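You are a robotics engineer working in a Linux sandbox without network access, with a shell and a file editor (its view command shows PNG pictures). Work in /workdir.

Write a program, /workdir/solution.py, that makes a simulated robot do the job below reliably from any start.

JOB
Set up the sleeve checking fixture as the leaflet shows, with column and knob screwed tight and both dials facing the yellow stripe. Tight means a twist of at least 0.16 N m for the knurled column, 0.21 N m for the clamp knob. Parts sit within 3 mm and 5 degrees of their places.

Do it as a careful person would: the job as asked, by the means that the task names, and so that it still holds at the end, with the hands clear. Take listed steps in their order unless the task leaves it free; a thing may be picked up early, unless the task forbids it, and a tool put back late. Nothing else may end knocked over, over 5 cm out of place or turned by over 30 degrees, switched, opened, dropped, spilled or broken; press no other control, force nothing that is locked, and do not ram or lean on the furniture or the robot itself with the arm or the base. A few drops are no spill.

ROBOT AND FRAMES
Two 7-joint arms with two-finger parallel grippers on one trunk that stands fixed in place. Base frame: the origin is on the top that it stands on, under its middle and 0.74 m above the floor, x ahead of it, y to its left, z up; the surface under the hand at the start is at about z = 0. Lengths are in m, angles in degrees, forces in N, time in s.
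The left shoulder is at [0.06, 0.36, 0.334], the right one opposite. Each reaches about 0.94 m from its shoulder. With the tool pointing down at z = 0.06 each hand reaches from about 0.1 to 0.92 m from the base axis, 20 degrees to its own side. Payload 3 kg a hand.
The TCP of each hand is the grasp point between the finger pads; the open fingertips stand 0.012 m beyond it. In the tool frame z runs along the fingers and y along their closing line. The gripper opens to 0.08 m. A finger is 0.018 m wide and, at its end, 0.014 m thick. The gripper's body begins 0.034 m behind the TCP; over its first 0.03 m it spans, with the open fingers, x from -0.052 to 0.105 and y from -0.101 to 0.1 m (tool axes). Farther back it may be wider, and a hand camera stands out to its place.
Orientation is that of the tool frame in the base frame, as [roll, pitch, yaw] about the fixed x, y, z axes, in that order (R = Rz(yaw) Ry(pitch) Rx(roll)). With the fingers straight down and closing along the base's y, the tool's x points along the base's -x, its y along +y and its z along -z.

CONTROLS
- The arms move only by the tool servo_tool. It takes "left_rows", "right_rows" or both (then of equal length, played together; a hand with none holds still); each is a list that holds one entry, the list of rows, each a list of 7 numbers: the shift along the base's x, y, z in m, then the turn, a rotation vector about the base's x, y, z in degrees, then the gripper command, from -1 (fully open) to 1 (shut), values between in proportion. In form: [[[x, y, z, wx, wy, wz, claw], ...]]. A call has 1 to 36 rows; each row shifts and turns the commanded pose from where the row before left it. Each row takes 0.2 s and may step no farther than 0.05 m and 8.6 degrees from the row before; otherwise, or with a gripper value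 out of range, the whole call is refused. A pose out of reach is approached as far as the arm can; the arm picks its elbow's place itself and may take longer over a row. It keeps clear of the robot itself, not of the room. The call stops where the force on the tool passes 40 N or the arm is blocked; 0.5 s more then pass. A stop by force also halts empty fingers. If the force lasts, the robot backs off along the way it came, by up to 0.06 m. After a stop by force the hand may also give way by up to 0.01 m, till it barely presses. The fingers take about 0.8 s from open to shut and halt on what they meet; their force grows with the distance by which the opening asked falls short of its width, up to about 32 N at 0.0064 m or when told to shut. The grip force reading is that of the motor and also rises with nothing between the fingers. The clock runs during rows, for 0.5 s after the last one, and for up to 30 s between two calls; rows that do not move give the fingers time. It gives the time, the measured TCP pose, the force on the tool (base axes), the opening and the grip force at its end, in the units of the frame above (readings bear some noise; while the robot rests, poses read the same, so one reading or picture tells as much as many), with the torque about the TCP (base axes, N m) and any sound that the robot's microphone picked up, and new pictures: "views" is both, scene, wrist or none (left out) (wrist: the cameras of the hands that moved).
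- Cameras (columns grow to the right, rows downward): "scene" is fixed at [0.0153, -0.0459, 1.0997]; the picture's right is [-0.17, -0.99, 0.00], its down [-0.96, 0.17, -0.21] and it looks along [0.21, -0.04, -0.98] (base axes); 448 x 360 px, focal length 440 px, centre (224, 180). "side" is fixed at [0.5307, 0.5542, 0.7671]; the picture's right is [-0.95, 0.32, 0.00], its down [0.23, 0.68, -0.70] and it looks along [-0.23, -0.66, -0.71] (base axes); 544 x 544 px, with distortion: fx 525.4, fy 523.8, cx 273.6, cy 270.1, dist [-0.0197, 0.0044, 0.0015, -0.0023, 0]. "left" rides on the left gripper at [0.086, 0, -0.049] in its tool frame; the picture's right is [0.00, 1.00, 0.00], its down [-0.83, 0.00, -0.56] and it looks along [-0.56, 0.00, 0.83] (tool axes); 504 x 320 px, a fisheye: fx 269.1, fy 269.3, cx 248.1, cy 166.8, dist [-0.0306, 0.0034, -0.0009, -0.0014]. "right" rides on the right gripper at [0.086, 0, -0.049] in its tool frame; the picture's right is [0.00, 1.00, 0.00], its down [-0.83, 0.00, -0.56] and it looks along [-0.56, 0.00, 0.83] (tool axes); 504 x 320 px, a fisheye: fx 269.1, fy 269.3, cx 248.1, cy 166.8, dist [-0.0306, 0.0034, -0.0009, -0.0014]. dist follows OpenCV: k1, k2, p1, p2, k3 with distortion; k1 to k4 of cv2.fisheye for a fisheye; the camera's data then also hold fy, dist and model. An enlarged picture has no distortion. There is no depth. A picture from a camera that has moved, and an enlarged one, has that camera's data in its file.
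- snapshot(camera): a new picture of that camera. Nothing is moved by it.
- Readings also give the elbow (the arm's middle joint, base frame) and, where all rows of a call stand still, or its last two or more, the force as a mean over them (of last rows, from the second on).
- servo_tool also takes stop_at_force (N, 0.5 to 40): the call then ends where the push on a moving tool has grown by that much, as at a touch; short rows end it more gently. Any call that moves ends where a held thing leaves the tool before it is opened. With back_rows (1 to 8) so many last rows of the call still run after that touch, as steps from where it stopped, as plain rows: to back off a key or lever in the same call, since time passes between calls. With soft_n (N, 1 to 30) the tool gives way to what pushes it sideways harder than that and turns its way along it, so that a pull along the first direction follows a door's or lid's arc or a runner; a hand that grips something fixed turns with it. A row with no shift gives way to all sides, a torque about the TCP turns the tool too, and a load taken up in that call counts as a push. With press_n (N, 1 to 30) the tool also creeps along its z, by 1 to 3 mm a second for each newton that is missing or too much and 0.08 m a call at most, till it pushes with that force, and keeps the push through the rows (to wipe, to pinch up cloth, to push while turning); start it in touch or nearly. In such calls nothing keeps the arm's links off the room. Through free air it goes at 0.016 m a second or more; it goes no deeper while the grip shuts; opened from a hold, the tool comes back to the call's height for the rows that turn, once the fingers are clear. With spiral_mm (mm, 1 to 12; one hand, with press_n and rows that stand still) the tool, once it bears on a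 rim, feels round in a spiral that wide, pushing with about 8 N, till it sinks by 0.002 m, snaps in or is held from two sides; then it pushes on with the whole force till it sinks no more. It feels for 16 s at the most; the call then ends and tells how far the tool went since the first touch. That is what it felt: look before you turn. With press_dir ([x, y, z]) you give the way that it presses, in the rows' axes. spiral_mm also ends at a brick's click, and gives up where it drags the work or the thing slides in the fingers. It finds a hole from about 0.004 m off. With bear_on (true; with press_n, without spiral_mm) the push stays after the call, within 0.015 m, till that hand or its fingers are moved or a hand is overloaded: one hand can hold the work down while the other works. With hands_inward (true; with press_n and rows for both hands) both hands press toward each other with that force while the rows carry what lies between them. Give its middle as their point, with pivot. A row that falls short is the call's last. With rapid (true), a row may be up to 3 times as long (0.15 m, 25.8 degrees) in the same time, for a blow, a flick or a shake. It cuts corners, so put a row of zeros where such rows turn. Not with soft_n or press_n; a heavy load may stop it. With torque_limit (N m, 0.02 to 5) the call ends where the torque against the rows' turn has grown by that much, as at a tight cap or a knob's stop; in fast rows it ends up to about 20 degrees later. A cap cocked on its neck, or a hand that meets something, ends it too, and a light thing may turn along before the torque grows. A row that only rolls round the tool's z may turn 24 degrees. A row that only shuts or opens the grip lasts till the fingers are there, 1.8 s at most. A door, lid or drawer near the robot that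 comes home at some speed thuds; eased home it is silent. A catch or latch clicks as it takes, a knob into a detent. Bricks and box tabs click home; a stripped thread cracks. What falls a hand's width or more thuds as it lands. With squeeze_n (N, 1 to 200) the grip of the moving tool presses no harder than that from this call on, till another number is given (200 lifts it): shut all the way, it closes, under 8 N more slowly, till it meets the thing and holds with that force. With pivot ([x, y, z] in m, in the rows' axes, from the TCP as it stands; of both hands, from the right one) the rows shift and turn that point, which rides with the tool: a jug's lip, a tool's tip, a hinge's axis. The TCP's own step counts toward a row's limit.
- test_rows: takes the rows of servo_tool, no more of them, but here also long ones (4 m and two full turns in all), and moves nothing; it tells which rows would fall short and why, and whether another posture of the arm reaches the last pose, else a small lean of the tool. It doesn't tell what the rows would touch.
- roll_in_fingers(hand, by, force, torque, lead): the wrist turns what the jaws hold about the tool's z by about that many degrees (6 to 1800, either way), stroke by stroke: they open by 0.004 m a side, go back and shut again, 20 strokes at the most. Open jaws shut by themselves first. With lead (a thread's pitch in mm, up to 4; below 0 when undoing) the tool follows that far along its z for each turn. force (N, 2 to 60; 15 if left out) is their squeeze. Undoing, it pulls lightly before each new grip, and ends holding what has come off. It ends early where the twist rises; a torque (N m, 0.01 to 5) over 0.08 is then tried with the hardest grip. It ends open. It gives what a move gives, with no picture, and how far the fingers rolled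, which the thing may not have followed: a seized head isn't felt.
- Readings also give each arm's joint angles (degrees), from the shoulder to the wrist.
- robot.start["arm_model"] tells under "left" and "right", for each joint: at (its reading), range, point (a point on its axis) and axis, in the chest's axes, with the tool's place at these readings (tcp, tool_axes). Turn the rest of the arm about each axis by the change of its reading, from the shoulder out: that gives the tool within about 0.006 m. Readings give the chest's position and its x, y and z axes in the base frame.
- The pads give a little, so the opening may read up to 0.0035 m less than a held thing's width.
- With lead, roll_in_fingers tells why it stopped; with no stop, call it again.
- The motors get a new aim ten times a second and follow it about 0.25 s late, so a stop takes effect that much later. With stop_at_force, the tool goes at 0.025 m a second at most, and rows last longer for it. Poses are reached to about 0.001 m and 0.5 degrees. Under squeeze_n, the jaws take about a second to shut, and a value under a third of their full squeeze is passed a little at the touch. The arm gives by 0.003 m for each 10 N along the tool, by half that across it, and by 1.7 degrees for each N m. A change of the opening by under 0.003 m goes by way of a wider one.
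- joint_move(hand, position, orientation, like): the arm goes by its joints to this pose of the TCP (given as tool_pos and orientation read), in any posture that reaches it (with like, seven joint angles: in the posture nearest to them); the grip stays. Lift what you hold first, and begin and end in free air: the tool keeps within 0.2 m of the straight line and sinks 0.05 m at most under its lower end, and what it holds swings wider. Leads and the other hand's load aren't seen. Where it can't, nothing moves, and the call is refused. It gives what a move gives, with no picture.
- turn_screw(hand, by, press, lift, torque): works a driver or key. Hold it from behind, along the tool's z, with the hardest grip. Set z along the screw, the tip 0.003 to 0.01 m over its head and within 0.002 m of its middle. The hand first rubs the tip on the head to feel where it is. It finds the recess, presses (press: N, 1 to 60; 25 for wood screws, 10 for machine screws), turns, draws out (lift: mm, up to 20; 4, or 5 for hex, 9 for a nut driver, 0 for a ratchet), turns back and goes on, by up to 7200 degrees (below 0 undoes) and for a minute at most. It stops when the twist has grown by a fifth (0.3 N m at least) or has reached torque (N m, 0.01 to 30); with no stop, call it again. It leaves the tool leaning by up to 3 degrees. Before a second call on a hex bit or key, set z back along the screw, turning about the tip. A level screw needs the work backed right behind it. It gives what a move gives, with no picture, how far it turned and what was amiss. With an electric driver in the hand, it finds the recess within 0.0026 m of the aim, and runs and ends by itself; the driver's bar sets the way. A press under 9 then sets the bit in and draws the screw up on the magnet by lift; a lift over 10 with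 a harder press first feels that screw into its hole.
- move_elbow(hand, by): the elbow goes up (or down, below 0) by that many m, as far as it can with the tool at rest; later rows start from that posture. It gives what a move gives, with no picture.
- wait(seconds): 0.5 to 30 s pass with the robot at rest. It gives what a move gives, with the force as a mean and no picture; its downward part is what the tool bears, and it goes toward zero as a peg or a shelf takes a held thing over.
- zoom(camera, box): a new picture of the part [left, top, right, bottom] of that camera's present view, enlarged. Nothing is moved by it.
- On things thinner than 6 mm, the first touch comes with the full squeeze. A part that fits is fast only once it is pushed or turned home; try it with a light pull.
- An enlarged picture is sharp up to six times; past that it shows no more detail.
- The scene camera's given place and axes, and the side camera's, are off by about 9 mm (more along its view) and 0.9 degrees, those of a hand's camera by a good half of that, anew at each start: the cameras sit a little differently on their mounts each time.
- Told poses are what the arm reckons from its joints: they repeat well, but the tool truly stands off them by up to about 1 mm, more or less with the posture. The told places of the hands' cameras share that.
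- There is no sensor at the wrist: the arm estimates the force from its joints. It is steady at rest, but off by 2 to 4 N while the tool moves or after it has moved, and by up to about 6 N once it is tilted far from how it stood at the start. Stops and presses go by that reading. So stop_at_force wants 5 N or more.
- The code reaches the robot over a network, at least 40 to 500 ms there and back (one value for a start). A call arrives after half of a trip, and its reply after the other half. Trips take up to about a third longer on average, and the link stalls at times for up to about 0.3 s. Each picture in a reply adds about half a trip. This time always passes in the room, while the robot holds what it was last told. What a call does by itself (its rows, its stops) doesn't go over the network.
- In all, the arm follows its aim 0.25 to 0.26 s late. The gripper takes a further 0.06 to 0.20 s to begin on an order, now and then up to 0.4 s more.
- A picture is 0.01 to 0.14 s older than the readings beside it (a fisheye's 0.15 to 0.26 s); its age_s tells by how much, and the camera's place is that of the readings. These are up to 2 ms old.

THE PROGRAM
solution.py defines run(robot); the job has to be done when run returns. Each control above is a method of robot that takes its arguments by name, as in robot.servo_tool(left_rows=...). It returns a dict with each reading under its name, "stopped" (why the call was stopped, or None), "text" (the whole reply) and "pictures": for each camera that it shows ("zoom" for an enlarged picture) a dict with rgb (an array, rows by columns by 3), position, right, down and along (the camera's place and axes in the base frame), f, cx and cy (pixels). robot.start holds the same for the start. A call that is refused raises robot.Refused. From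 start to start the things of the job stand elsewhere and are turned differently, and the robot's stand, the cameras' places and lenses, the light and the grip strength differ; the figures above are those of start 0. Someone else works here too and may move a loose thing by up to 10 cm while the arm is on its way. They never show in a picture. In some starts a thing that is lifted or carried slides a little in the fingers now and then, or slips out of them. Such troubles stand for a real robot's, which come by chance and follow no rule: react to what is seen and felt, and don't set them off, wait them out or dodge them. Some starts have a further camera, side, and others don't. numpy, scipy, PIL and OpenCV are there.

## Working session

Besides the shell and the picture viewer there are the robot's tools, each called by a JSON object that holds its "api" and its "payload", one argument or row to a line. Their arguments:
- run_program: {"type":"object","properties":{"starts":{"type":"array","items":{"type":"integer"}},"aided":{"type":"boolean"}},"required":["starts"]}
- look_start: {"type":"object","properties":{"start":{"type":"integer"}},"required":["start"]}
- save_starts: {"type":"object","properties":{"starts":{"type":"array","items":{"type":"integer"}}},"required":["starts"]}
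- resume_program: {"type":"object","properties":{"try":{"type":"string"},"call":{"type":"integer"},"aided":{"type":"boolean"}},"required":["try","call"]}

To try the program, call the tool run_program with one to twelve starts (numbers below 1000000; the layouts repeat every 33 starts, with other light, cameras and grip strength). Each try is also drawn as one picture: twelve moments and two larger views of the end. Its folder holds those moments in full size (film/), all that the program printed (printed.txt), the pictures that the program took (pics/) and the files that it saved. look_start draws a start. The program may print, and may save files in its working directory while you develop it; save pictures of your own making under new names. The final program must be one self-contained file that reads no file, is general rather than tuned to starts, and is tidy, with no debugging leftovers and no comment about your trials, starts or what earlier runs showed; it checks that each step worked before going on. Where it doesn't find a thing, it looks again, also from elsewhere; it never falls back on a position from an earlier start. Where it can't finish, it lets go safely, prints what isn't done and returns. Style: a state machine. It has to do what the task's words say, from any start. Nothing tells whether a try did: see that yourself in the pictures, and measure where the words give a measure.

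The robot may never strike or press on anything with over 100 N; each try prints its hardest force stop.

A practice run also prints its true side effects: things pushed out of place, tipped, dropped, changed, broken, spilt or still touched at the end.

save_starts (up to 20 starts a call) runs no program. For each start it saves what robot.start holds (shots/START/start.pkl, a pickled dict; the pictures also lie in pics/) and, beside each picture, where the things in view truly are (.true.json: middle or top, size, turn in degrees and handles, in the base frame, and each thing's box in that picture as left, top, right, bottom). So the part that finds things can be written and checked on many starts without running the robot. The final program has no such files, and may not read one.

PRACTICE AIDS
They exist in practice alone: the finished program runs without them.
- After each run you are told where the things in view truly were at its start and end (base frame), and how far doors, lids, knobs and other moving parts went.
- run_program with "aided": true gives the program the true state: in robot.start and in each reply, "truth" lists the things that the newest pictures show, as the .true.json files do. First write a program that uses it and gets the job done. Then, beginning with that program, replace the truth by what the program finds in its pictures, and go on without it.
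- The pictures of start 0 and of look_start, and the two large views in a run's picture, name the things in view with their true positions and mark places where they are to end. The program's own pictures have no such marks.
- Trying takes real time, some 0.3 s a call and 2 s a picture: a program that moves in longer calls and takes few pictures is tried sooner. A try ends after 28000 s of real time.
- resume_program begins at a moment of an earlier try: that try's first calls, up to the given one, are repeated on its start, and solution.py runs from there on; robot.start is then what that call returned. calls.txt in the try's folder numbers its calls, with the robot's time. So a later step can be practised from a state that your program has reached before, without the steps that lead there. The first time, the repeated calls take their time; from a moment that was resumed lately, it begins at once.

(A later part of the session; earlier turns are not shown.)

```bash
cd /workdir && cat src/a_head.py src/f_hand.py
```

```text
"""Sets up the sleeve checking fixture with a two-armed robot."""
import itertools
from contextlib import suppress
from dataclasses import dataclass, field
from enum import Enum, auto
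from functools import cache, cached_property

import cv2
import numpy as np
from scipy.optimize import least_squares
from scipy.spatial.transform import Rotation

MM = 0.001
X, Y, Z = np.eye(3)


# ---------------------------------------------------------------- poses

def dot(a, b):
    return np.einsum("...i,...i->...", a, b)


def unit(v):
    v = np.asarray(v, float)
    return v / (np.sqrt(dot(v, v))[..., None] + 1e-12)


def turn(axis, degrees):
    return Rotation.from_rotvec(unit(axis) * np.radians(degrees)).as_matrix()


def pose(position=(0, 0, 0), rotation=None):
    T = np.eye(4)
    T[:3, 3] = position
    if rotation is not None:
        T[:3, :3] = rotation
    return T


def inverse(T):
    return pose(-T[:3, :3].T @ T[:3, 3], T[:3, :3].T)


def apply(T, points):
    return np.asarray(points) @ T[:3, :3].T + T[:3, 3]


def apply_all(poses, vectors, shift=True):
    return vectors @ poses[:, :3, :3].transpose(0, 2, 1) + (poses[:, None, :3, 3] if shift else 0)


def shifted(T, by):
    return pose(T[:3, 3] + by, T[:3, :3])


def axes(z, x):
    """The rotation with this z axis whose x axis is nearest to x."""
    z = unit(z)
    y = unit(np.cross(z, x))
    return np.column_stack([np.cross(y, z), y, z])


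def aligning(a, b):
    """The smallest rotation that takes direction a to direction b."""
    return turn(np.cross(a, b) + 1e-12 * Y, angle(a, b))


def angle(a, b):
    return float(np.degrees(np.arccos(np.clip(unit(a) @ unit(b), -1, 1))))


def heading(degrees):
    return np.array([np.cos(np.radians(degrees)), np.sin(np.radians(degrees)), 0.0])


def rotation_vector(R):
    return Rotation.from_matrix(R).as_rotvec()


def nudge(step):
    """The pose of a small step: three shifts, then a rotation vector."""
    return pose(step[:3], Rotation.from_rotvec(step[3:]).as_matrix())


def distance(a, b):
    return float(np.linalg.norm(np.asarray(a) - np.asarray(b)))


def upright(T):
    return pose(T[:3, 3], aligning(T[:3, 2], Z) @ T[:3, :3])


SPINS = np.array([pose(rotation=turn(Z, degrees)) for degrees in range(0, 360, 15)])



# ---------------------------------------------------------------- moving a hand

TRAVEL_MARGIN = 0.02
OWN_STAND_MARGIN, OTHER_STAND_MARGIN = 20.5 * MM, 27 * MM
AIM_BELOW_AXIS = 10
HAND_CORNERS = np.vstack([solid.skin(25 * MM) for solid in PALM + fingers(FULL_OPENING / 2)])


class Setback(Exception):
    """A move did not go as planned; the job takes stock and tries again."""


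class Slip(Setback):
    def __init__(self, thing, place):
        super().__init__(f"the {thing.kind} slipped out of the fingers")
        self.thing, self.place = thing, place


def loaded_hand(shape, hold):
    """Balls that cover the hand and a part that it holds."""
    return np.vstack([HAND_BALLS, np.column_stack([apply(hold, shape.balls[:, :3]), shape.balls[:, 3]])])


class Hand:
    """One arm with its gripper and camera."""

    def __init__(self, name, robot, readings):
        self.name, self.robot, self.readings = name, robot, readings
        self.arm = Arm(readings["arm_model"][name], np.array(readings["chest position"]))
        camera = robot.start["pictures"][name]
        self.calibration, self.drift = Calibration(), np.zeros(3)
        self.mount = pose(CAMERA_ON_TOOL, self.tool[:3, :3].T @ camera_pose(camera)[:3, :3])
        self.lens = camera["f"], np.array([camera["cx"], camera["cy"]]), np.array(camera["rgb"].shape[1::-1])
        self.asked_opening = self.opening
        self.held, self.hold, self.held_width = None, None, 0.0
        self.stand, self.other_stand = self.arm.stand(), []
        self.shunned = []
        self.random = np.random.default_rng(0)

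    def reading(self, name):
        return self.readings[f"{self.name}_{name}"]

    @property
    def tool(self):
        rotation = Rotation.from_euler("xyz", self.reading("orientation"), degrees=True)
        return pose(self.reading("tool_pos") + self.calibration.offset + self.drift, rotation.as_matrix())

    @property
    def posture(self):
        return np.radians(self.reading("joint angles"))

    @property
    def opening(self):
        return self.reading("finger_gap")

    def solids(self):
        return self.arm.links(self.posture) + [solid.moved(self.tool) for solid in PALM + fingers(self.opening)]

    def call(self, control, **arguments):
        reply = getattr(self.robot, control)(**arguments)
        self.readings.update(reply)
        if self.held and ("left the tool" in (reply["stopped"] or "") or self.opening < self.held_width - 6 * MM):
            lost, self.held = self.held, None
            raise Slip(lost, self.tool[:3, 3])
        return reply

    def play(self, steps, **options):
        """Plays rows of shifts and turns with the opening last asked for."""
        claw = float(np.clip(1 - 2 * self.asked_opening / FULL_OPENING, -1, 1))
        rows = [[*map(float, step), claw] for step in steps]
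        return self.call("servo_tool", **{f"{self.name}_rows": [rows]}, **options)

    def slide(self, goal, stride=0.03, twist=7.0, **options):
        """Moves the tool straight toward a pose; returns why it was stopped, if it was."""
        here = self.tool
        way = np.r_[goal[:3, 3] - here[:3, 3], np.degrees(rotation_vector(goal[:3, :3] @ here[:3, :3].T))]
        count = int(max(np.linalg.norm(way[:3]) / stride, np.linalg.norm(way[3:]) / twist)) + 1
        for done in range(0, count, 36):
            stopped = self.play([way / count] * min(36, count - done), **options)["stopped"]
            if stopped:
                return stopped
        return None

    def creep(self, goal, force=14):
        """Slides slowly through what should be free air."""
        stopped = self.slide(goal, stop_at_force=force)
        if stopped or not self.at(goal):
            raise Setback(f"the {self.name} hand was held up: {stopped}")

    def at(self, goal, shift=3 * MM, degrees=2.5):
        miss = inverse(goal) @ self.tool
        return np.linalg.norm(miss[:3, 3]) < shift and np.linalg.norm(rotation_vector(miss[:3, :3])) < np.radians(degrees)

    def set_opening(self, opening, **options):
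        self.asked_opening = opening
        self.play([np.zeros(6)], **options)

    def tighten(self, enough, degrees=50):
        """Grips what stands between the fingers and turns it clockwise by small steps until it resists enough.

        Returns the twist that it bore in three of the steps, each measured at rest; the fingers end open.
        """
        opening = self.opening
        room = np.degrees(self.arm.high[6] - self.posture[6]) - 15
        if room < degrees:
            self.slide(self.tool @ pose(rotation=turn(Z, room - degrees)), twist=20)
        idle = [self.reading("wrist_torque")[2]]
        self.set_opening(0.0, squeeze_n=200)
        idle.append(self.reading("wrist_torque")[2])
        torques = []
        while len(torques) < degrees / 2 and sum(np.array(torques) - np.mean(idle) > enough) < 3:
            self.play([np.r_[0, 0, 0, 0, 0, -2]])
            torques.append(self.reading("wrist_torque")[2])
        self.set_opening(opening)
        idle.append(self.reading("wrist_torque")[2])
        log('    tighten', idle, torques, self.reading('gripper_force'))  #dev
        return sorted(torques)[-3] - np.mean(idle)

    def swing(self, q):
        """Goes to a posture by the joints or, if that is refused and the way is short, by the tool. Else False."""
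        goal = self.arm.chain(q[None])[2][0]
        orientation = Rotation.from_matrix(goal[:3, :3]).as_euler("xyz", degrees=True)
        try:
            stopped = self.call("joint_move", hand=self.name, position=goal[:3, 3].tolist(),
                                orientation=orientation.tolist(), like=np.degrees(q).tolist())["stopped"]
        except self.robot.Refused:
            if np.abs(q - self.posture).max() > 0.4:
                return False
            stopped = self.slide(goal, stop_at_force=20)
        if stopped or not self.at(goal, 10 * MM, 5):
            raise Setback(f"the {self.name} arm did not arrive: {stopped}")
        return True

    def carried_balls(self):
        return HAND_BALLS if self.held is None else loaded_hand(self.held.shape, self.hold)

    def room_by_stands(self, points):
        """How much nearer to the arms' stands the robot would let these points of the hand come, up to 10 mm."""
        return np.minimum(clearance(self.stand, points, OWN_STAND_MARGIN, 10 * MM),
                          clearance(self.other_stand, points, OTHER_STAND_MARGIN, 10 * MM))

    def reluctance(self, tools):
        """A cost for tool poses close to the arms' stands, or like one at which something went wrong."""
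        gaps = self.room_by_stands(apply_all(tools, HAND_CORNERS))
        failures = np.zeros(len(tools))
        for T in self.shunned:
            alike = np.einsum("nij,ij->n", tools[:, :3, :3], T[:3, :3]) > 1 + 2 * np.cos(np.radians(20))
            failures += alike & (np.linalg.norm(tools[:, :3, 3] - T[:3, 3], axis=1) < 0.02)
        return np.where((gaps > 0) & (failures < 2), 500 * (10 * MM - gaps) + 6 * failures, np.inf)

    def follow(self, route):
        """Goes through the postures in legs so short that the tool keeps near a straight line."""
        along = np.linspace(0, 1, 9)[:, None]
        ahead = list(route)
        for _ in range(60):
            start = self.posture
            path = self.arm.chain(start + along * (ahead[0] - start))[2][:, :3, 3]
            off_line = np.linalg.norm(path - (path[0] + along * (path[-1] - path[0])), axis=1).max()
            straight = off_line < 0.12 and path[:, 2].min() > path[[0, -1], 2].min() - 0.03
            ahead = ahead[1:] if straight and self.swing(ahead[0]) else [(start + ahead[0]) / 2, *ahead]
            if not ahead:
                return
        raise Setback(f"the {self.name} arm finds no way")

    def viewing_pose(self, target, span, yaw, elevation):
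        """The tool pose from which the camera sees the target at this distance, heading and angle of dip."""
        ray = self.mount[:3, :3] @ turn(X, -AIM_BELOW_AXIS) @ Z
        rotation = turn(Z, yaw) @ turn(Y, elevation - 90 + angle(ray, Z)) @ TOOL_DOWN
        return pose(target - rotation @ (span * ray + self.mount[:3, 3]), rotation)

    def picture(self, target, radius, blockers):
        """An enlarged picture of a ball round the target, once the arm has come to rest.

        The camera's told place also corrects the tool's, which drifts a little with the posture.
        """
        self.call("wait", seconds=0.5)
        f, centre, size = self.lens
        p = apply(inverse(self.tool @ self.mount @ self.calibration.mount_fix), target)
        half = np.clip(f * np.arctan(radius / np.linalg.norm(p)), 42, size.min() / 2)
        middle = np.clip(centre + f * np.radians(angle(p, Z)) * unit(p[:2]), half, size - half)
        reply = self.robot.zoom(camera=self.name, box=np.rint([*middle - half, *middle + half]).astype(int).tolist())
        picture = Picture(reply["pictures"]["zoom"], self.calibration, blockers)
        self.drift += picture.told[:3, 3] + self.calibration.offset - apply(self.tool, CAMERA_ON_TOOL)
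        return picture


class Wayfinder:
    """Looks for a free way between two postures by growing branches from both. Near them it may be tight."""

    def __init__(self, hand, start, goal, solids, carried):
        self.hand, self.solids, self.carried = hand, solids, carried
        self.ends = np.array([start, goal])
        self.at_ends = self.room(self.ends) - 5 * MM

    def room(self, q):
        return clearance(self.solids, *self.hand.arm.balls(q, self.carried))

    def advance(self, one, other):
        """Where the straight way from one posture to the other has to end, and whether that is at the other."""
        q = np.linspace(one, other, int(np.abs(other - one).max() / 0.07) + 3)
        near_ends = (self.at_ends + 0.035 * np.linalg.norm(q[:, None] - self.ends, axis=2)).min(axis=1)
        blocked = np.flatnonzero(self.room(q) < np.minimum(near_ends, TRAVEL_MARGIN))
        return (q[max(blocked[0] - 2, 0)], False) if len(blocked) else (other, True)

    def vias(self, scatter, count=160):
        """Free postures beside and above the direct way, with the tool pointing down; the shortest detours first."""
        arm, random, (start, goal) = self.hand.arm, self.hand.random, self.ends
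        q = start + np.clip(random.uniform(-0.2, 1.2, (count, 1)), 0, 1) * (goal - start)
        tools = arm.chain(q)[2]
        tools[:, :3, 3] += (random.uniform(0.1, scatter, (count, 1))
                            * random.normal([0.03, 0, 0.15], [0.12, 0.12, 0.06], (count, 3)))
        q = arm.solve(tools, q + random.normal(0, 0.5 * (scatter - 1), q.shape), 12)[0]
        q = q[(self.room(q) > TRAVEL_MARGIN) & (arm.chain(q)[2][:, 2, 2] < 0.1)]
        return q[np.argsort(np.linalg.norm(q - start, axis=1) + np.linalg.norm(q - goal, axis=1))]

    def extend(self, branches, via):
        """Grows a branch toward a posture; returns it if it gets there."""
        nearest = min(branches, key=lambda branch: distance(branch[-1], via))
        for branch in [branches[0]] + [nearest] * (nearest is not branches[0]):
            end, arrived = self.advance(branch[-1], via)
            if arrived or (branch is nearest and distance(end, branch[-1]) > 0.25):
                branches.append([*branch, end])
            if arrived:
                return branches[-1]
        return None

    def route(self):
        """The postures to go through after the start, or None."""
        start, goal = self.ends
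        if self.advance(start, goal)[1]:
            return [goal]
        trees = [[start]], [[goal]]
        for via in itertools.chain.from_iterable(map(self.vias, (1, 1.3, 1.6, 2))):
            out, home = (self.extend(branches, via) for branches in trees)
            if out and home:
                return self.shortened(out + home[-2::-1])
        return None

    def shortened(self, way):
        ahead = next((k for k in range(len(way) - 1, 1, -1) if self.advance(way[0], way[k])[1]), 1)
        return [way[ahead], *self.shortened(way[ahead:])] if len(way) > 1 else []
```

```bash
cd /workdir && cat src/k_job.py
```

```text
# ---------------------------------------------------------------- close checks

def seen_shift(picture, thing, blockers):
    """How far off its believed place one picture shows a thing, or None if it isn't there."""
    offsets = [np.zeros(3), *(1.5 * MM * heading(degrees) for degrees in range(0, 360, 60))]
    fit = CloseFit(thing.shape, [shifted(thing.pose, offset) for offset in offsets], [picture], blockers,
              (0.5, 0.5, 0.02, 1, 1, 1.5) if thing.shape.loose else FIXED, samples=400)
    fit.guesses[:] = thing.pose
    fit.refine(2.5, 1.2, 0.5).keep(1, 3.5 * MM)
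    shift = fit.middles(fit.as_seen(0))[0] - thing.middle
    log('    shift', thing.kind, (shift * 1e3).round(1), round(fit.score[0], 2), picture.n)  #dev
    return shift if fit.score[0] > FAINT_FIT else None


def seen_hold(hand, picture, blockers):
    """The held part's pose in the tool's frame as the picture shows it, or None."""
    expected = hand.tool @ hand.hold
    guesses = [hand.tool @ pose((x * MM, 0, z * MM), turn(Y, degrees)) @ hand.hold
               for x, z, degrees in itertools.product((-4, 0, 4), (-3, 0, 3, 7), (-24, -12, -5, 0, 5, 12, 24))]
    fit = CloseFit(hand.held.shape, guesses, [picture], blockers, (3, 0.3, 3, 1, 15, 1.5), hand.tool[:3, :3], 80)
    fit.refine(2.5, 1.2).keep(8)
    fit.guesses[:], fit.samples = expected, 400
    fit.refine(0.8, 0.4).keep(1)
    hold = inverse(hand.tool) @ fit.as_seen(0)[0]
    log('    hold', hand.held.kind, ((apply(hold, hand.held.shape.middle) - apply(hand.hold, hand.held.shape.middle)) * 1e3).round(1), np.degrees(rotation_vector(hold[:3, :3] @ hand.hold[:3, :3].T)).round(1), round(fit.score[0], 2), picture.n, round(hand.opening * 1e3, 1))  #dev
    return hold if fit.score[0] > FAINT_FIT else None


def seen_in_seat(seat, thing, pictures, blockers):
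    """The part's pose as the pictures show it in or over its seat, or None."""
    homes, yaw_spread = [seat.pose], 1
    if seat.kind == "dial":
        homes, yaw_spread = pose(seat.pose[:3, 3], upright(thing.pose)[:3, :3]) @ SPINS[::2], 15
    guesses = [raised(home, height * MM) for home in homes for height in (0, 2, 4, 6, 8, 11)]
    fit = CloseFit(thing.shape, guesses, pictures, blockers, (0.7, 0.7, 6, 2, 2, yaw_spread), samples=300)
    fit.refine(2, 1, 0.5).keep(1)
    log('    seated', seat.kind, ((fit.middles(fit.poses)[0] - apply(seat.pose, thing.shape.middle)) * 1e3).round(1), round(angle(fit.poses[0][:3, 2], Z), 1), round(fit.score[0], 2), fit.edge_scores()[1].round(2), [p.n for p in pictures], TRUTH(thing))  #dev
    return fit.poses[0] if fit.score[0] > FAINT_FIT else None


def is_home(seat, T):
    middle, lean = SHAPES[seat.kind].middle, angle(T[:3, 2], Z)
    return distance(apply(T, middle), apply(seat.pose, middle)) < 2.2 * MM and min(lean, 180 - lean) < 4


def steady(picture, cell, base):
    """Corrects a picture's place so that it shows the base just where it stands."""
    shift = seen_shift(picture, base, cell.solids(but=[base]))
    if shift is not None:
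        picture.correction, picture.doubt = picture.correction - shift, 0.3 * MM


# ---------------------------------------------------------------- the job

THREAD_PITCH = 1.5
TRIES_PER_SEAT = 14
MOST_SETBACKS = 40


class State(Enum):
    SURVEY = auto()
    CHOOSE = auto()
    SEARCH = auto()
    EXAMINE = auto()
    PLAN = auto()
    TAKE = auto()
    CARRY = auto()
    SET_DOWN = auto()
    INSERT = auto()
    SCREW = auto()
    CHECK = auto()
    FACE_DIALS = auto()
    REVIEW = auto()
    RECOVER = auto()
    GIVE_UP = auto()
    DONE = auto()


class Job:
    """The state machine. Each state is a method that returns the next state."""

    def __init__(self, robot):
        self.robot, self.cell = robot, Cell(robot)
        self.base = self.seat = self.thing = self.move = None
        self.to_seat = False
        self.last_seen = {}
        self.setbacks = 0
        self.trouble = "too many tries failed"

    def run(self):
        state = State.SURVEY
        while state is not State.DONE:
            log(state.name, self.thing and self.thing.kind, CLOCK(self))  #dev
            try:
                state = getattr(self, state.name.lower())()
            except (Setback, self.robot.Refused) as setback:
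                self.trouble, self.setbacks = str(setback), self.setbacks + 1
                log('   !!', state.name, str(setback)[:150])  #dev
                if isinstance(setback, Slip):
                    self.cell.forget(setback.thing)
                    self.last_seen[setback.thing.kind] = setback.place
                state = State.DONE if state is State.GIVE_UP else State.RECOVER

    # ---- helpers

    def plan_seating(self, *ignoring):
        """A move of the part straight to its seat, as if these other parts were out of the way; or None."""
        cell, thing, seat = self.cell, self.thing, self.seat
        target = Site(thing.shape, seat.pose @ SPINS[::12 if seat.kind == "bridge" else 1],
                      cell.solids(but=[thing, *ignoring]) + cell.bounds(), depth=seat.depth * MM, drop=seat.drop * MM)
        families = GRIPS[thing.kind]
        if seat.twist:
            families = [[grip for grip in families[0] if abs(grip.tool[0, 3]) < 0.1 * MM]]
        return plan_move(cell, thing, taking_site(cell, thing, ignoring), target, families, ignoring)

    def neighbours(self, *places):
        """The other loose parts near these places, the nearest first."""
        gaps = {other: min(distance(other.middle, place) for place in places) - other.shape.radius
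                for other in self.cell.loose_parts() if other is not self.thing}
        return sorted((other for other in gaps if gaps[other] < 0.14), key=gaps.get)

    def turn_to(self, in_the_way):
        """Goes on with one of these parts instead, unless all have been turned to too often."""
        other = min(in_the_way, key=lambda each: each.shifts, default=None)
        if other is None or other.shifts > 2:
            return False
        other.shifts += 1
        self.thing = other
        return True

    def go_above(self, hand, path):
        """Travels to the free end of a path of tool poses, in a posture from which the arm can follow it."""
        q, cost = stances(hand, [tool.reshape(1, 4, 4) for tool in path], self.cell.obstacles(hand, but=[self.thing]))
        if not np.isfinite(cost[0]):
            raise Setback(f"the {hand.name} arm does not reach there")
        self.cell.travel(hand, q[0])

    def withdraw(self, hand):
        hand.slide(hovering(hand.tool, hand.carried_balls(), 0.045), stride=0.02)

    def let_go(self, hand):
        thing, hand.held = hand.held, None
        thing.pose = hand.tool @ hand.hold
        hand.set_opening(hand.held_width + 6 * MM)
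        self.withdraw(hand)

    def close_on(self, thing, move, path, squeeze=200):
        """Goes down the path and shuts the fingers on the part; False if that fails."""
        hand = move.hand
        hand.shunned.append(move.taking)
        self.go_above(hand, path)
        hand.set_opening(move.opening)
        hand.creep(backed_off(move.taking))
        picture = self.cell.picture(hand, thing.middle, thing.shape.radius + 0.015)
        shift = seen_shift(picture, thing, self.cell.solids(but=[thing]))
        if shift is not None:
            taking = shifted(move.taking, shift * [1, 1, 0])
            hand.slide(backed_off(taking, 0.8 * STAND_OFF))
            hand.slide(taking, stop_at_force=10)
            if hand.at(taking):
                hand.set_opening(0.0, squeeze_n=squeeze)
                log('    closed', round(hand.opening * 1e3, 1), np.round(hand.reading('wrist_force'), 1))  #dev
                if -4 * MM < hand.opening - move.grip.width < (2 if self.to_seat else 6) * MM:
                    hand.shunned.pop()
                    return True
                hand.set_opening(move.opening)
            log('    missed', ((inverse(taking) @ hand.tool)[:3, 3] * 1e3).round(1))  #dev
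            hand.slide(backed_off(taking), stride=0.015)
        self.withdraw(hand)
        return False

    def look_at_hold(self, hand):
        """Takes a picture of the held part and what is under it, and notes how it sits in the fingers."""
        shape = hand.held.shape
        picture = self.cell.picture(hand, apply(hand.tool @ hand.hold, shape.middle) - 0.012 * Z, shape.radius + 0.03)
        hold = seen_hold(hand, picture, self.cell.solids())
        if hold is not None:
            hand.hold = hold
        return picture

    def confirm(self, seat, thing, least_views=1):
        """Looks at a seat from up to three sides, and notes whether the part is home in it."""
        middle, pictures = apply(seat.pose, thing.shape.middle), []
        for view in range(1, 4):
            picture = self.cell.look(middle, max(0.07, thing.shape.radius + 0.02), 0.27, (42, 54, 66), pictures, thing)
            if picture:
                steady(picture, self.cell, self.base)
                pictures.append(picture)
            if pictures and view >= least_views:
                seen = seen_in_seat(seat, thing, pictures, self.cell.solids(but=[thing]))
                if seen is not None and is_home(seat, seen):
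                    return self.fill(seat, thing, seen)
        seat.filled_by, thing.fitted = None, False
        return False

    @staticmethod
    def fill(seat, thing, seen):
        thing.pose = pose(seat.pose[:3, 3], upright(seen)[:3, :3]) if seat.kind == "dial" else seat.pose
        seat.filled_by, thing.fitted = thing, True
        return True

    def on_thread(self):
        return bool(self.seat.twist and np.isfinite(self.seat.height_of(self.thing)))

    # ---- states

    def survey(self):
        self.cell.rise()
        self.base = survey(self.cell)
        return State.CHOOSE

    def choose(self):
        """Takes up the first seat that is still empty, and a part for it."""
        self.seat = next((seat for seat in self.cell.seats if seat.filled_by is None), None)
        if self.seat is None:
            return State.FACE_DIALS
        self.seat.tries += 1
        if self.seat.tries > TRIES_PER_SEAT:
            self.trouble = f"the {self.seat.kind} could not be put in its place"
            return State.GIVE_UP
        parts = [thing for thing in self.cell.loose_parts() if thing.kind == self.seat.kind]
        if all(thing.doubtful for thing in parts) and (not parts or self.seat.tries % 5 == 1):
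            return State.SEARCH
        self.thing = min(parts, key=lambda thing: (thing.doubtful, distance(thing.middle, self.seat.pose[:3, 3])
                                                   + 0.3 * thing.mishaps))
        return State.EXAMINE

    def search(self):
        search(self.cell, self.seat.kind, self.last_seen.get(self.seat.kind))
        if any(thing.kind == self.seat.kind for thing in self.cell.loose_parts()):
            return State.CHOOSE
        self.trouble = f"no {self.seat.kind} was found"
        return State.GIVE_UP

    def examine(self):
        thing, seat, place = self.thing, self.seat, self.thing.middle
        if not examine(self.cell, thing):
            self.last_seen[thing.kind] = place
            find_parts(self.cell, list(filter(None, [overview(self.cell, place * [1, 1, 0])])), [thing.kind])
            return State.CHOOSE
        if not seat.twist and np.isfinite(seat.height_of(thing)) and is_home(seat, thing.pose):
            self.fill(seat, thing, thing.pose)
            return State.CHOOSE
        return State.PLAN

    def plan(self):
        """Plans a move to the seat; failing that, one that clears the way or gives a better grip."""
        cell, thing, seat = self.cell, self.thing, self.seat
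        loose = cell.loose_parts()
        in_the_way = in_contact(thing, thing.pose, loose, (0.008, 0.02, 0.04), -2.5 * MM)
        if not in_the_way and thing.kind == seat.kind:
            in_the_way = in_contact(thing, seat.pose, loose, (0.0, 0.02, 0.04), 1 * MM)
            self.move, self.to_seat = None if in_the_way else self.plan_seating(), True
            if self.move:
                return State.TAKE
            near = self.neighbours(thing.middle, seat.pose[:3, 3])
            if not in_the_way and near and self.plan_seating(*near):
                in_the_way = [other for other in near if self.plan_seating(other)] or near
        if self.turn_to(in_the_way):
            return State.EXAMINE
        self.move, self.to_seat = None if self.on_thread() else plan_setting_down(cell, thing), False
        if self.move:
            return State.TAKE
        thing.mishaps += 1
        for hand in cell.hands:
            hand.shunned.clear()
        if self.turn_to(self.neighbours(thing.middle)):
            return State.EXAMINE
        raise Setback(f"there is no way to grip the {thing.kind}")

    def take(self):
        move, thing, hand = self.move, self.thing, self.move.hand
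        log('    plan', hand.name, 'tilt', move.grip.tilt, 'cost', round(move.cost, 1), 'open', round((move.opening - move.grip.width) * 500, 1), 'to_seat', self.to_seat, 'pad', (inverse(move.grip.tool)[:3, 3] * 1e3).round(1), 'leave', move.leaving[:3, 3].round(4))  #dev
        if not self.close_on(thing, move, taking_site(self.cell, thing).path(move.taking, move.grip)):
            thing.mishaps += 1
            return State.CHOOSE
        hand.hold, hand.held_width = inverse(move.grip.tool), max(move.grip.width, hand.opening)
        if self.on_thread():
            return State.SCREW
        hand.held = thing
        hand.slide(raised(hand.tool, 0.02), stride=0.005)
        self.withdraw(hand)
        return State.CARRY

    def carry(self):
        """Brings the part over its target, and makes sure that it can be left there as it now sits."""
        move, hand = self.move, self.move.hand
        for _ in range(2):
            grip = Grip(inverse(hand.hold), hand.held_width, 0.0, 0.0)
            hand.shunned.append(move.leaving)
            self.go_above(hand, move.target.path(move.leaving, grip))
            hand.shunned.pop()
            self.look_at_hold(hand)
            move.leaving = plan_leaving(self.cell, hand, move.target)
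            if move.leaving is None:
                raise Setback(f"the {self.thing.kind} has shifted too far in the fingers")
            if np.linalg.norm(rotation_vector(move.leaving[:3, :3] @ hand.tool[:3, :3].T)) < 0.2:
                break
        return State.INSERT if self.to_seat else State.SET_DOWN

    def set_down(self):
        hand, leaving = self.move.hand, self.move.leaving
        hand.slide(pose(np.r_[leaving[:2, 3], hand.tool[2, 3]], leaving[:3, :3]))
        hand.creep(raised(leaving, 0.015))
        hand.slide(raised(leaving, -2.5 * MM), stride=0.002, stop_at_force=6)
        self.let_go(hand)
        return State.CHOOSE

    def insert(self):
        """Lines the part up by sight and lowers it; where it stands on a rim, it feels for the way in."""
        seat, hand = self.seat, self.move.hand
        home, leaving = seat.pose[:3, 3], self.move.leaving
        part = leaving @ hand.hold
        drop, above = part[2, 3] - home[2], (seat.depth + 6) * MM
        receiver = min(self.cell.of_kind(seat.receiver), key=lambda thing: distance(thing.middle, home))
        seated = pose(home, part[:3, :3])

        def height():
            return (hand.tool @ hand.hold)[2, 3] - home[2]

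        def engaged():
            return height() < (seat.depth * MM - 1.5 * MM if seat.twist else max(drop + 2.5 * MM, seat.depth * MM / 2))

        hand.shunned.append(leaving)
        hand.slide(pose(np.r_[leaving[:2, 3], hand.tool[2, 3]], leaving[:3, :3]))
        for _ in range(3):
            hand.creep(raised(seated @ inverse(hand.hold), above))
            shift = seen_shift(self.look_at_hold(hand), receiver,
                               self.cell.solids(but=[receiver]) + hand.held.shape.placed(hand.tool @ hand.hold))
            aim = shifted(seated, 0 * Z if shift is None else shift * [1, 1, 0]) @ inverse(hand.hold)
            hand.slide(raised(aim, above - 2 * MM), stride=0.003, twist=2)
            stopped = hand.slide(raised(aim, drop - (0 if drop > MM else 1.5 * MM)), stride=0.003, stop_at_force=9)
            log('    down', round(height() * 1e3, 1), 'drop', round(drop * 1e3, 1), bool(stopped), ((hand.tool - aim)[:2, 3] * 1e3).round(1), np.round(hand.reading('wrist_force'), 1))  #dev
            if not engaged():
                reply = hand.play([np.zeros(6)], press_n=10, spiral_mm=4, press_dir=[0, 0, -1])
                log('    spiral', round(height() * 1e3, 1), ((hand.tool - aim)[:2, 3] * 1e3).round(1), (reply['stopped'] or '')[30:110])  #dev
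            if engaged():
                hand.shunned.pop()
                if seat.twist:
                    return State.SCREW
                self.let_go(hand)
                return State.CHECK
            hand.slide(raised(hand.tool, above - height()), stride=0.005)
        raise Setback(f"the {seat.kind} does not go in")

    def screw(self):
        """Turns the part down two turns at a time, following it by sight, until it is home and bears the twist."""
        hand, seat, thing = self.move.hand, self.seat, self.thing
        thing.pose, hand.held = hand.tool @ hand.hold, None
        height, tight = thing.pose[2, 3] - seat.pose[2, 3], False
        for _ in range(7):
            reply = hand.call("roll_in_fingers", hand=hand.name, by=720 if height > 2 * MM else 360, force=15,
                              torque=1.4 * seat.twist, lead=THREAD_PITCH)
            log('    roll', round(((hand.tool @ hand.hold)[2, 3] - seat.pose[2, 3]) * 1e3, 1), round(angle(hand.tool[:3, 2], -Z), 1), reply['stopped'], reply['fingers rolled'])  #dev
            picture = self.cell.picture(hand, thing.middle, thing.shape.radius + 0.03)
            seen = seen_in_seat(seat, thing, [picture], self.cell.solids(but=[thing]))
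            height = max(0.0, height - 2 * THREAD_PITCH * MM if seen is None else seen[2, 3] - seat.pose[2, 3])
            thing.pose = raised(seat.pose, height)
            turned_along = pose(thing.pose[:3, 3], upright(hand.tool @ inverse(self.move.grip.tool))[:3, :3])
            hand.slide(turned_along @ self.move.grip.tool, stride=0.003, twist=2)
            tight = height < 2 * MM and hand.tighten(1.5 * seat.twist) > 1.15 * seat.twist
            if tight:
                break
        hand.set_opening(hand.held_width + 10 * MM)
        self.withdraw(hand)
        if not tight:
            raise Setback(f"the {seat.kind} did not tighten")
        return State.CHECK

    def check(self):
        self.confirm(self.seat, self.thing)
        return State.CHOOSE

    def face_dials(self):
        """Turns each dial in its bush until it is seen to face the stripe."""
        for seat in (seat for seat in self.cell.seats if seat.kind == "dial"):
            self.thing = dial = seat.filled_by
            if not self.confirm(seat, dial, 2):
                return State.CHOOSE
            log('    facing', round(angle(dial.pose[:3, 0], seat.pose[:3, 0]), 1))  #dev
            if angle(dial.pose[:3, 0], seat.pose[:3, 0]) > 2.5:
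                seat.tries += 1
                if seat.tries > TRIES_PER_SEAT:
                    return State.GIVE_UP
                self.turn_dial(dial)
                return State.FACE_DIALS
        return State.REVIEW

    def turn_dial(self, dial):
        option = plan_turning(self.cell, dial, self.base.pose[:3, :3])
        if option is None:
            raise Setback("there is no way to turn the dial")
        move, path, degrees = option
        hand = move.hand
        log('    turn', hand.name, round(degrees), round(move.cost, 1))  #dev
        if self.close_on(dial, move, path, squeeze=12):
            count = int(abs(degrees) / 6) + 1
            for done in range(0, count, 36):
                hand.play([np.r_[0, 0, 0, 0, 0, degrees / count]] * min(36, count - done))
            dial.pose = pose(dial.pose[:3, 3], upright(hand.tool @ inverse(move.grip.tool))[:3, :3])
            hand.set_opening(move.grip.width + 6 * MM)
            self.withdraw(hand)

    def review(self):
        """Makes sure that what the bridge doesn't lock in is still home, and takes the hands away."""
        for seat in self.cell.seats:
            if seat.kind in ("sleeve", "bridge", "knob") and not self.confirm(seat, seat.filled_by):
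                return State.CHOOSE
        self.cell.rise()
        print("The fixture is set up.")
        return State.DONE

    def recover(self):
        """Gets the hands clear, and puts down what one of them still holds."""
        if self.setbacks > MOST_SETBACKS or (self.base is None and self.setbacks > 2):
            return State.GIVE_UP
        for hand in self.cell.hands:
            if hand.held is None and hand.asked_opening < hand.opening - 3 * MM:
                hand.set_opening(hand.opening + 8 * MM)
            if not self.cell.is_parked(hand):
                self.withdraw(hand)
            if hand.held:
                self.thing, self.to_seat = hand.held, False
                self.thing.pose = hand.tool @ hand.hold
                for site in resting_sites(self.cell, self.thing, [hand], self.thing.pose):
                    self.move.target, self.move.leaving = site, plan_leaving(self.cell, hand, site)
                    if self.move.leaving is not None:
                        return State.CARRY
                return State.GIVE_UP
        return State.CHOOSE if self.base else State.SURVEY

    def give_up(self):
        undone = [seat.kind for seat in self.cell.seats if seat.filled_by is None]
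        print(f"Not done: {', '.join(undone) or ('facing the dials' if self.base else 'anything')} ({self.trouble}).")
        for hand in self.cell.hands:
            if hand.held:
                hand.slide(raised(hand.tool, -hand.tool[2, 3]), stop_at_force=8)
                self.let_go(hand)
        self.cell.rise()
        return State.DONE


def run(robot):
    Job(robot).run()
```

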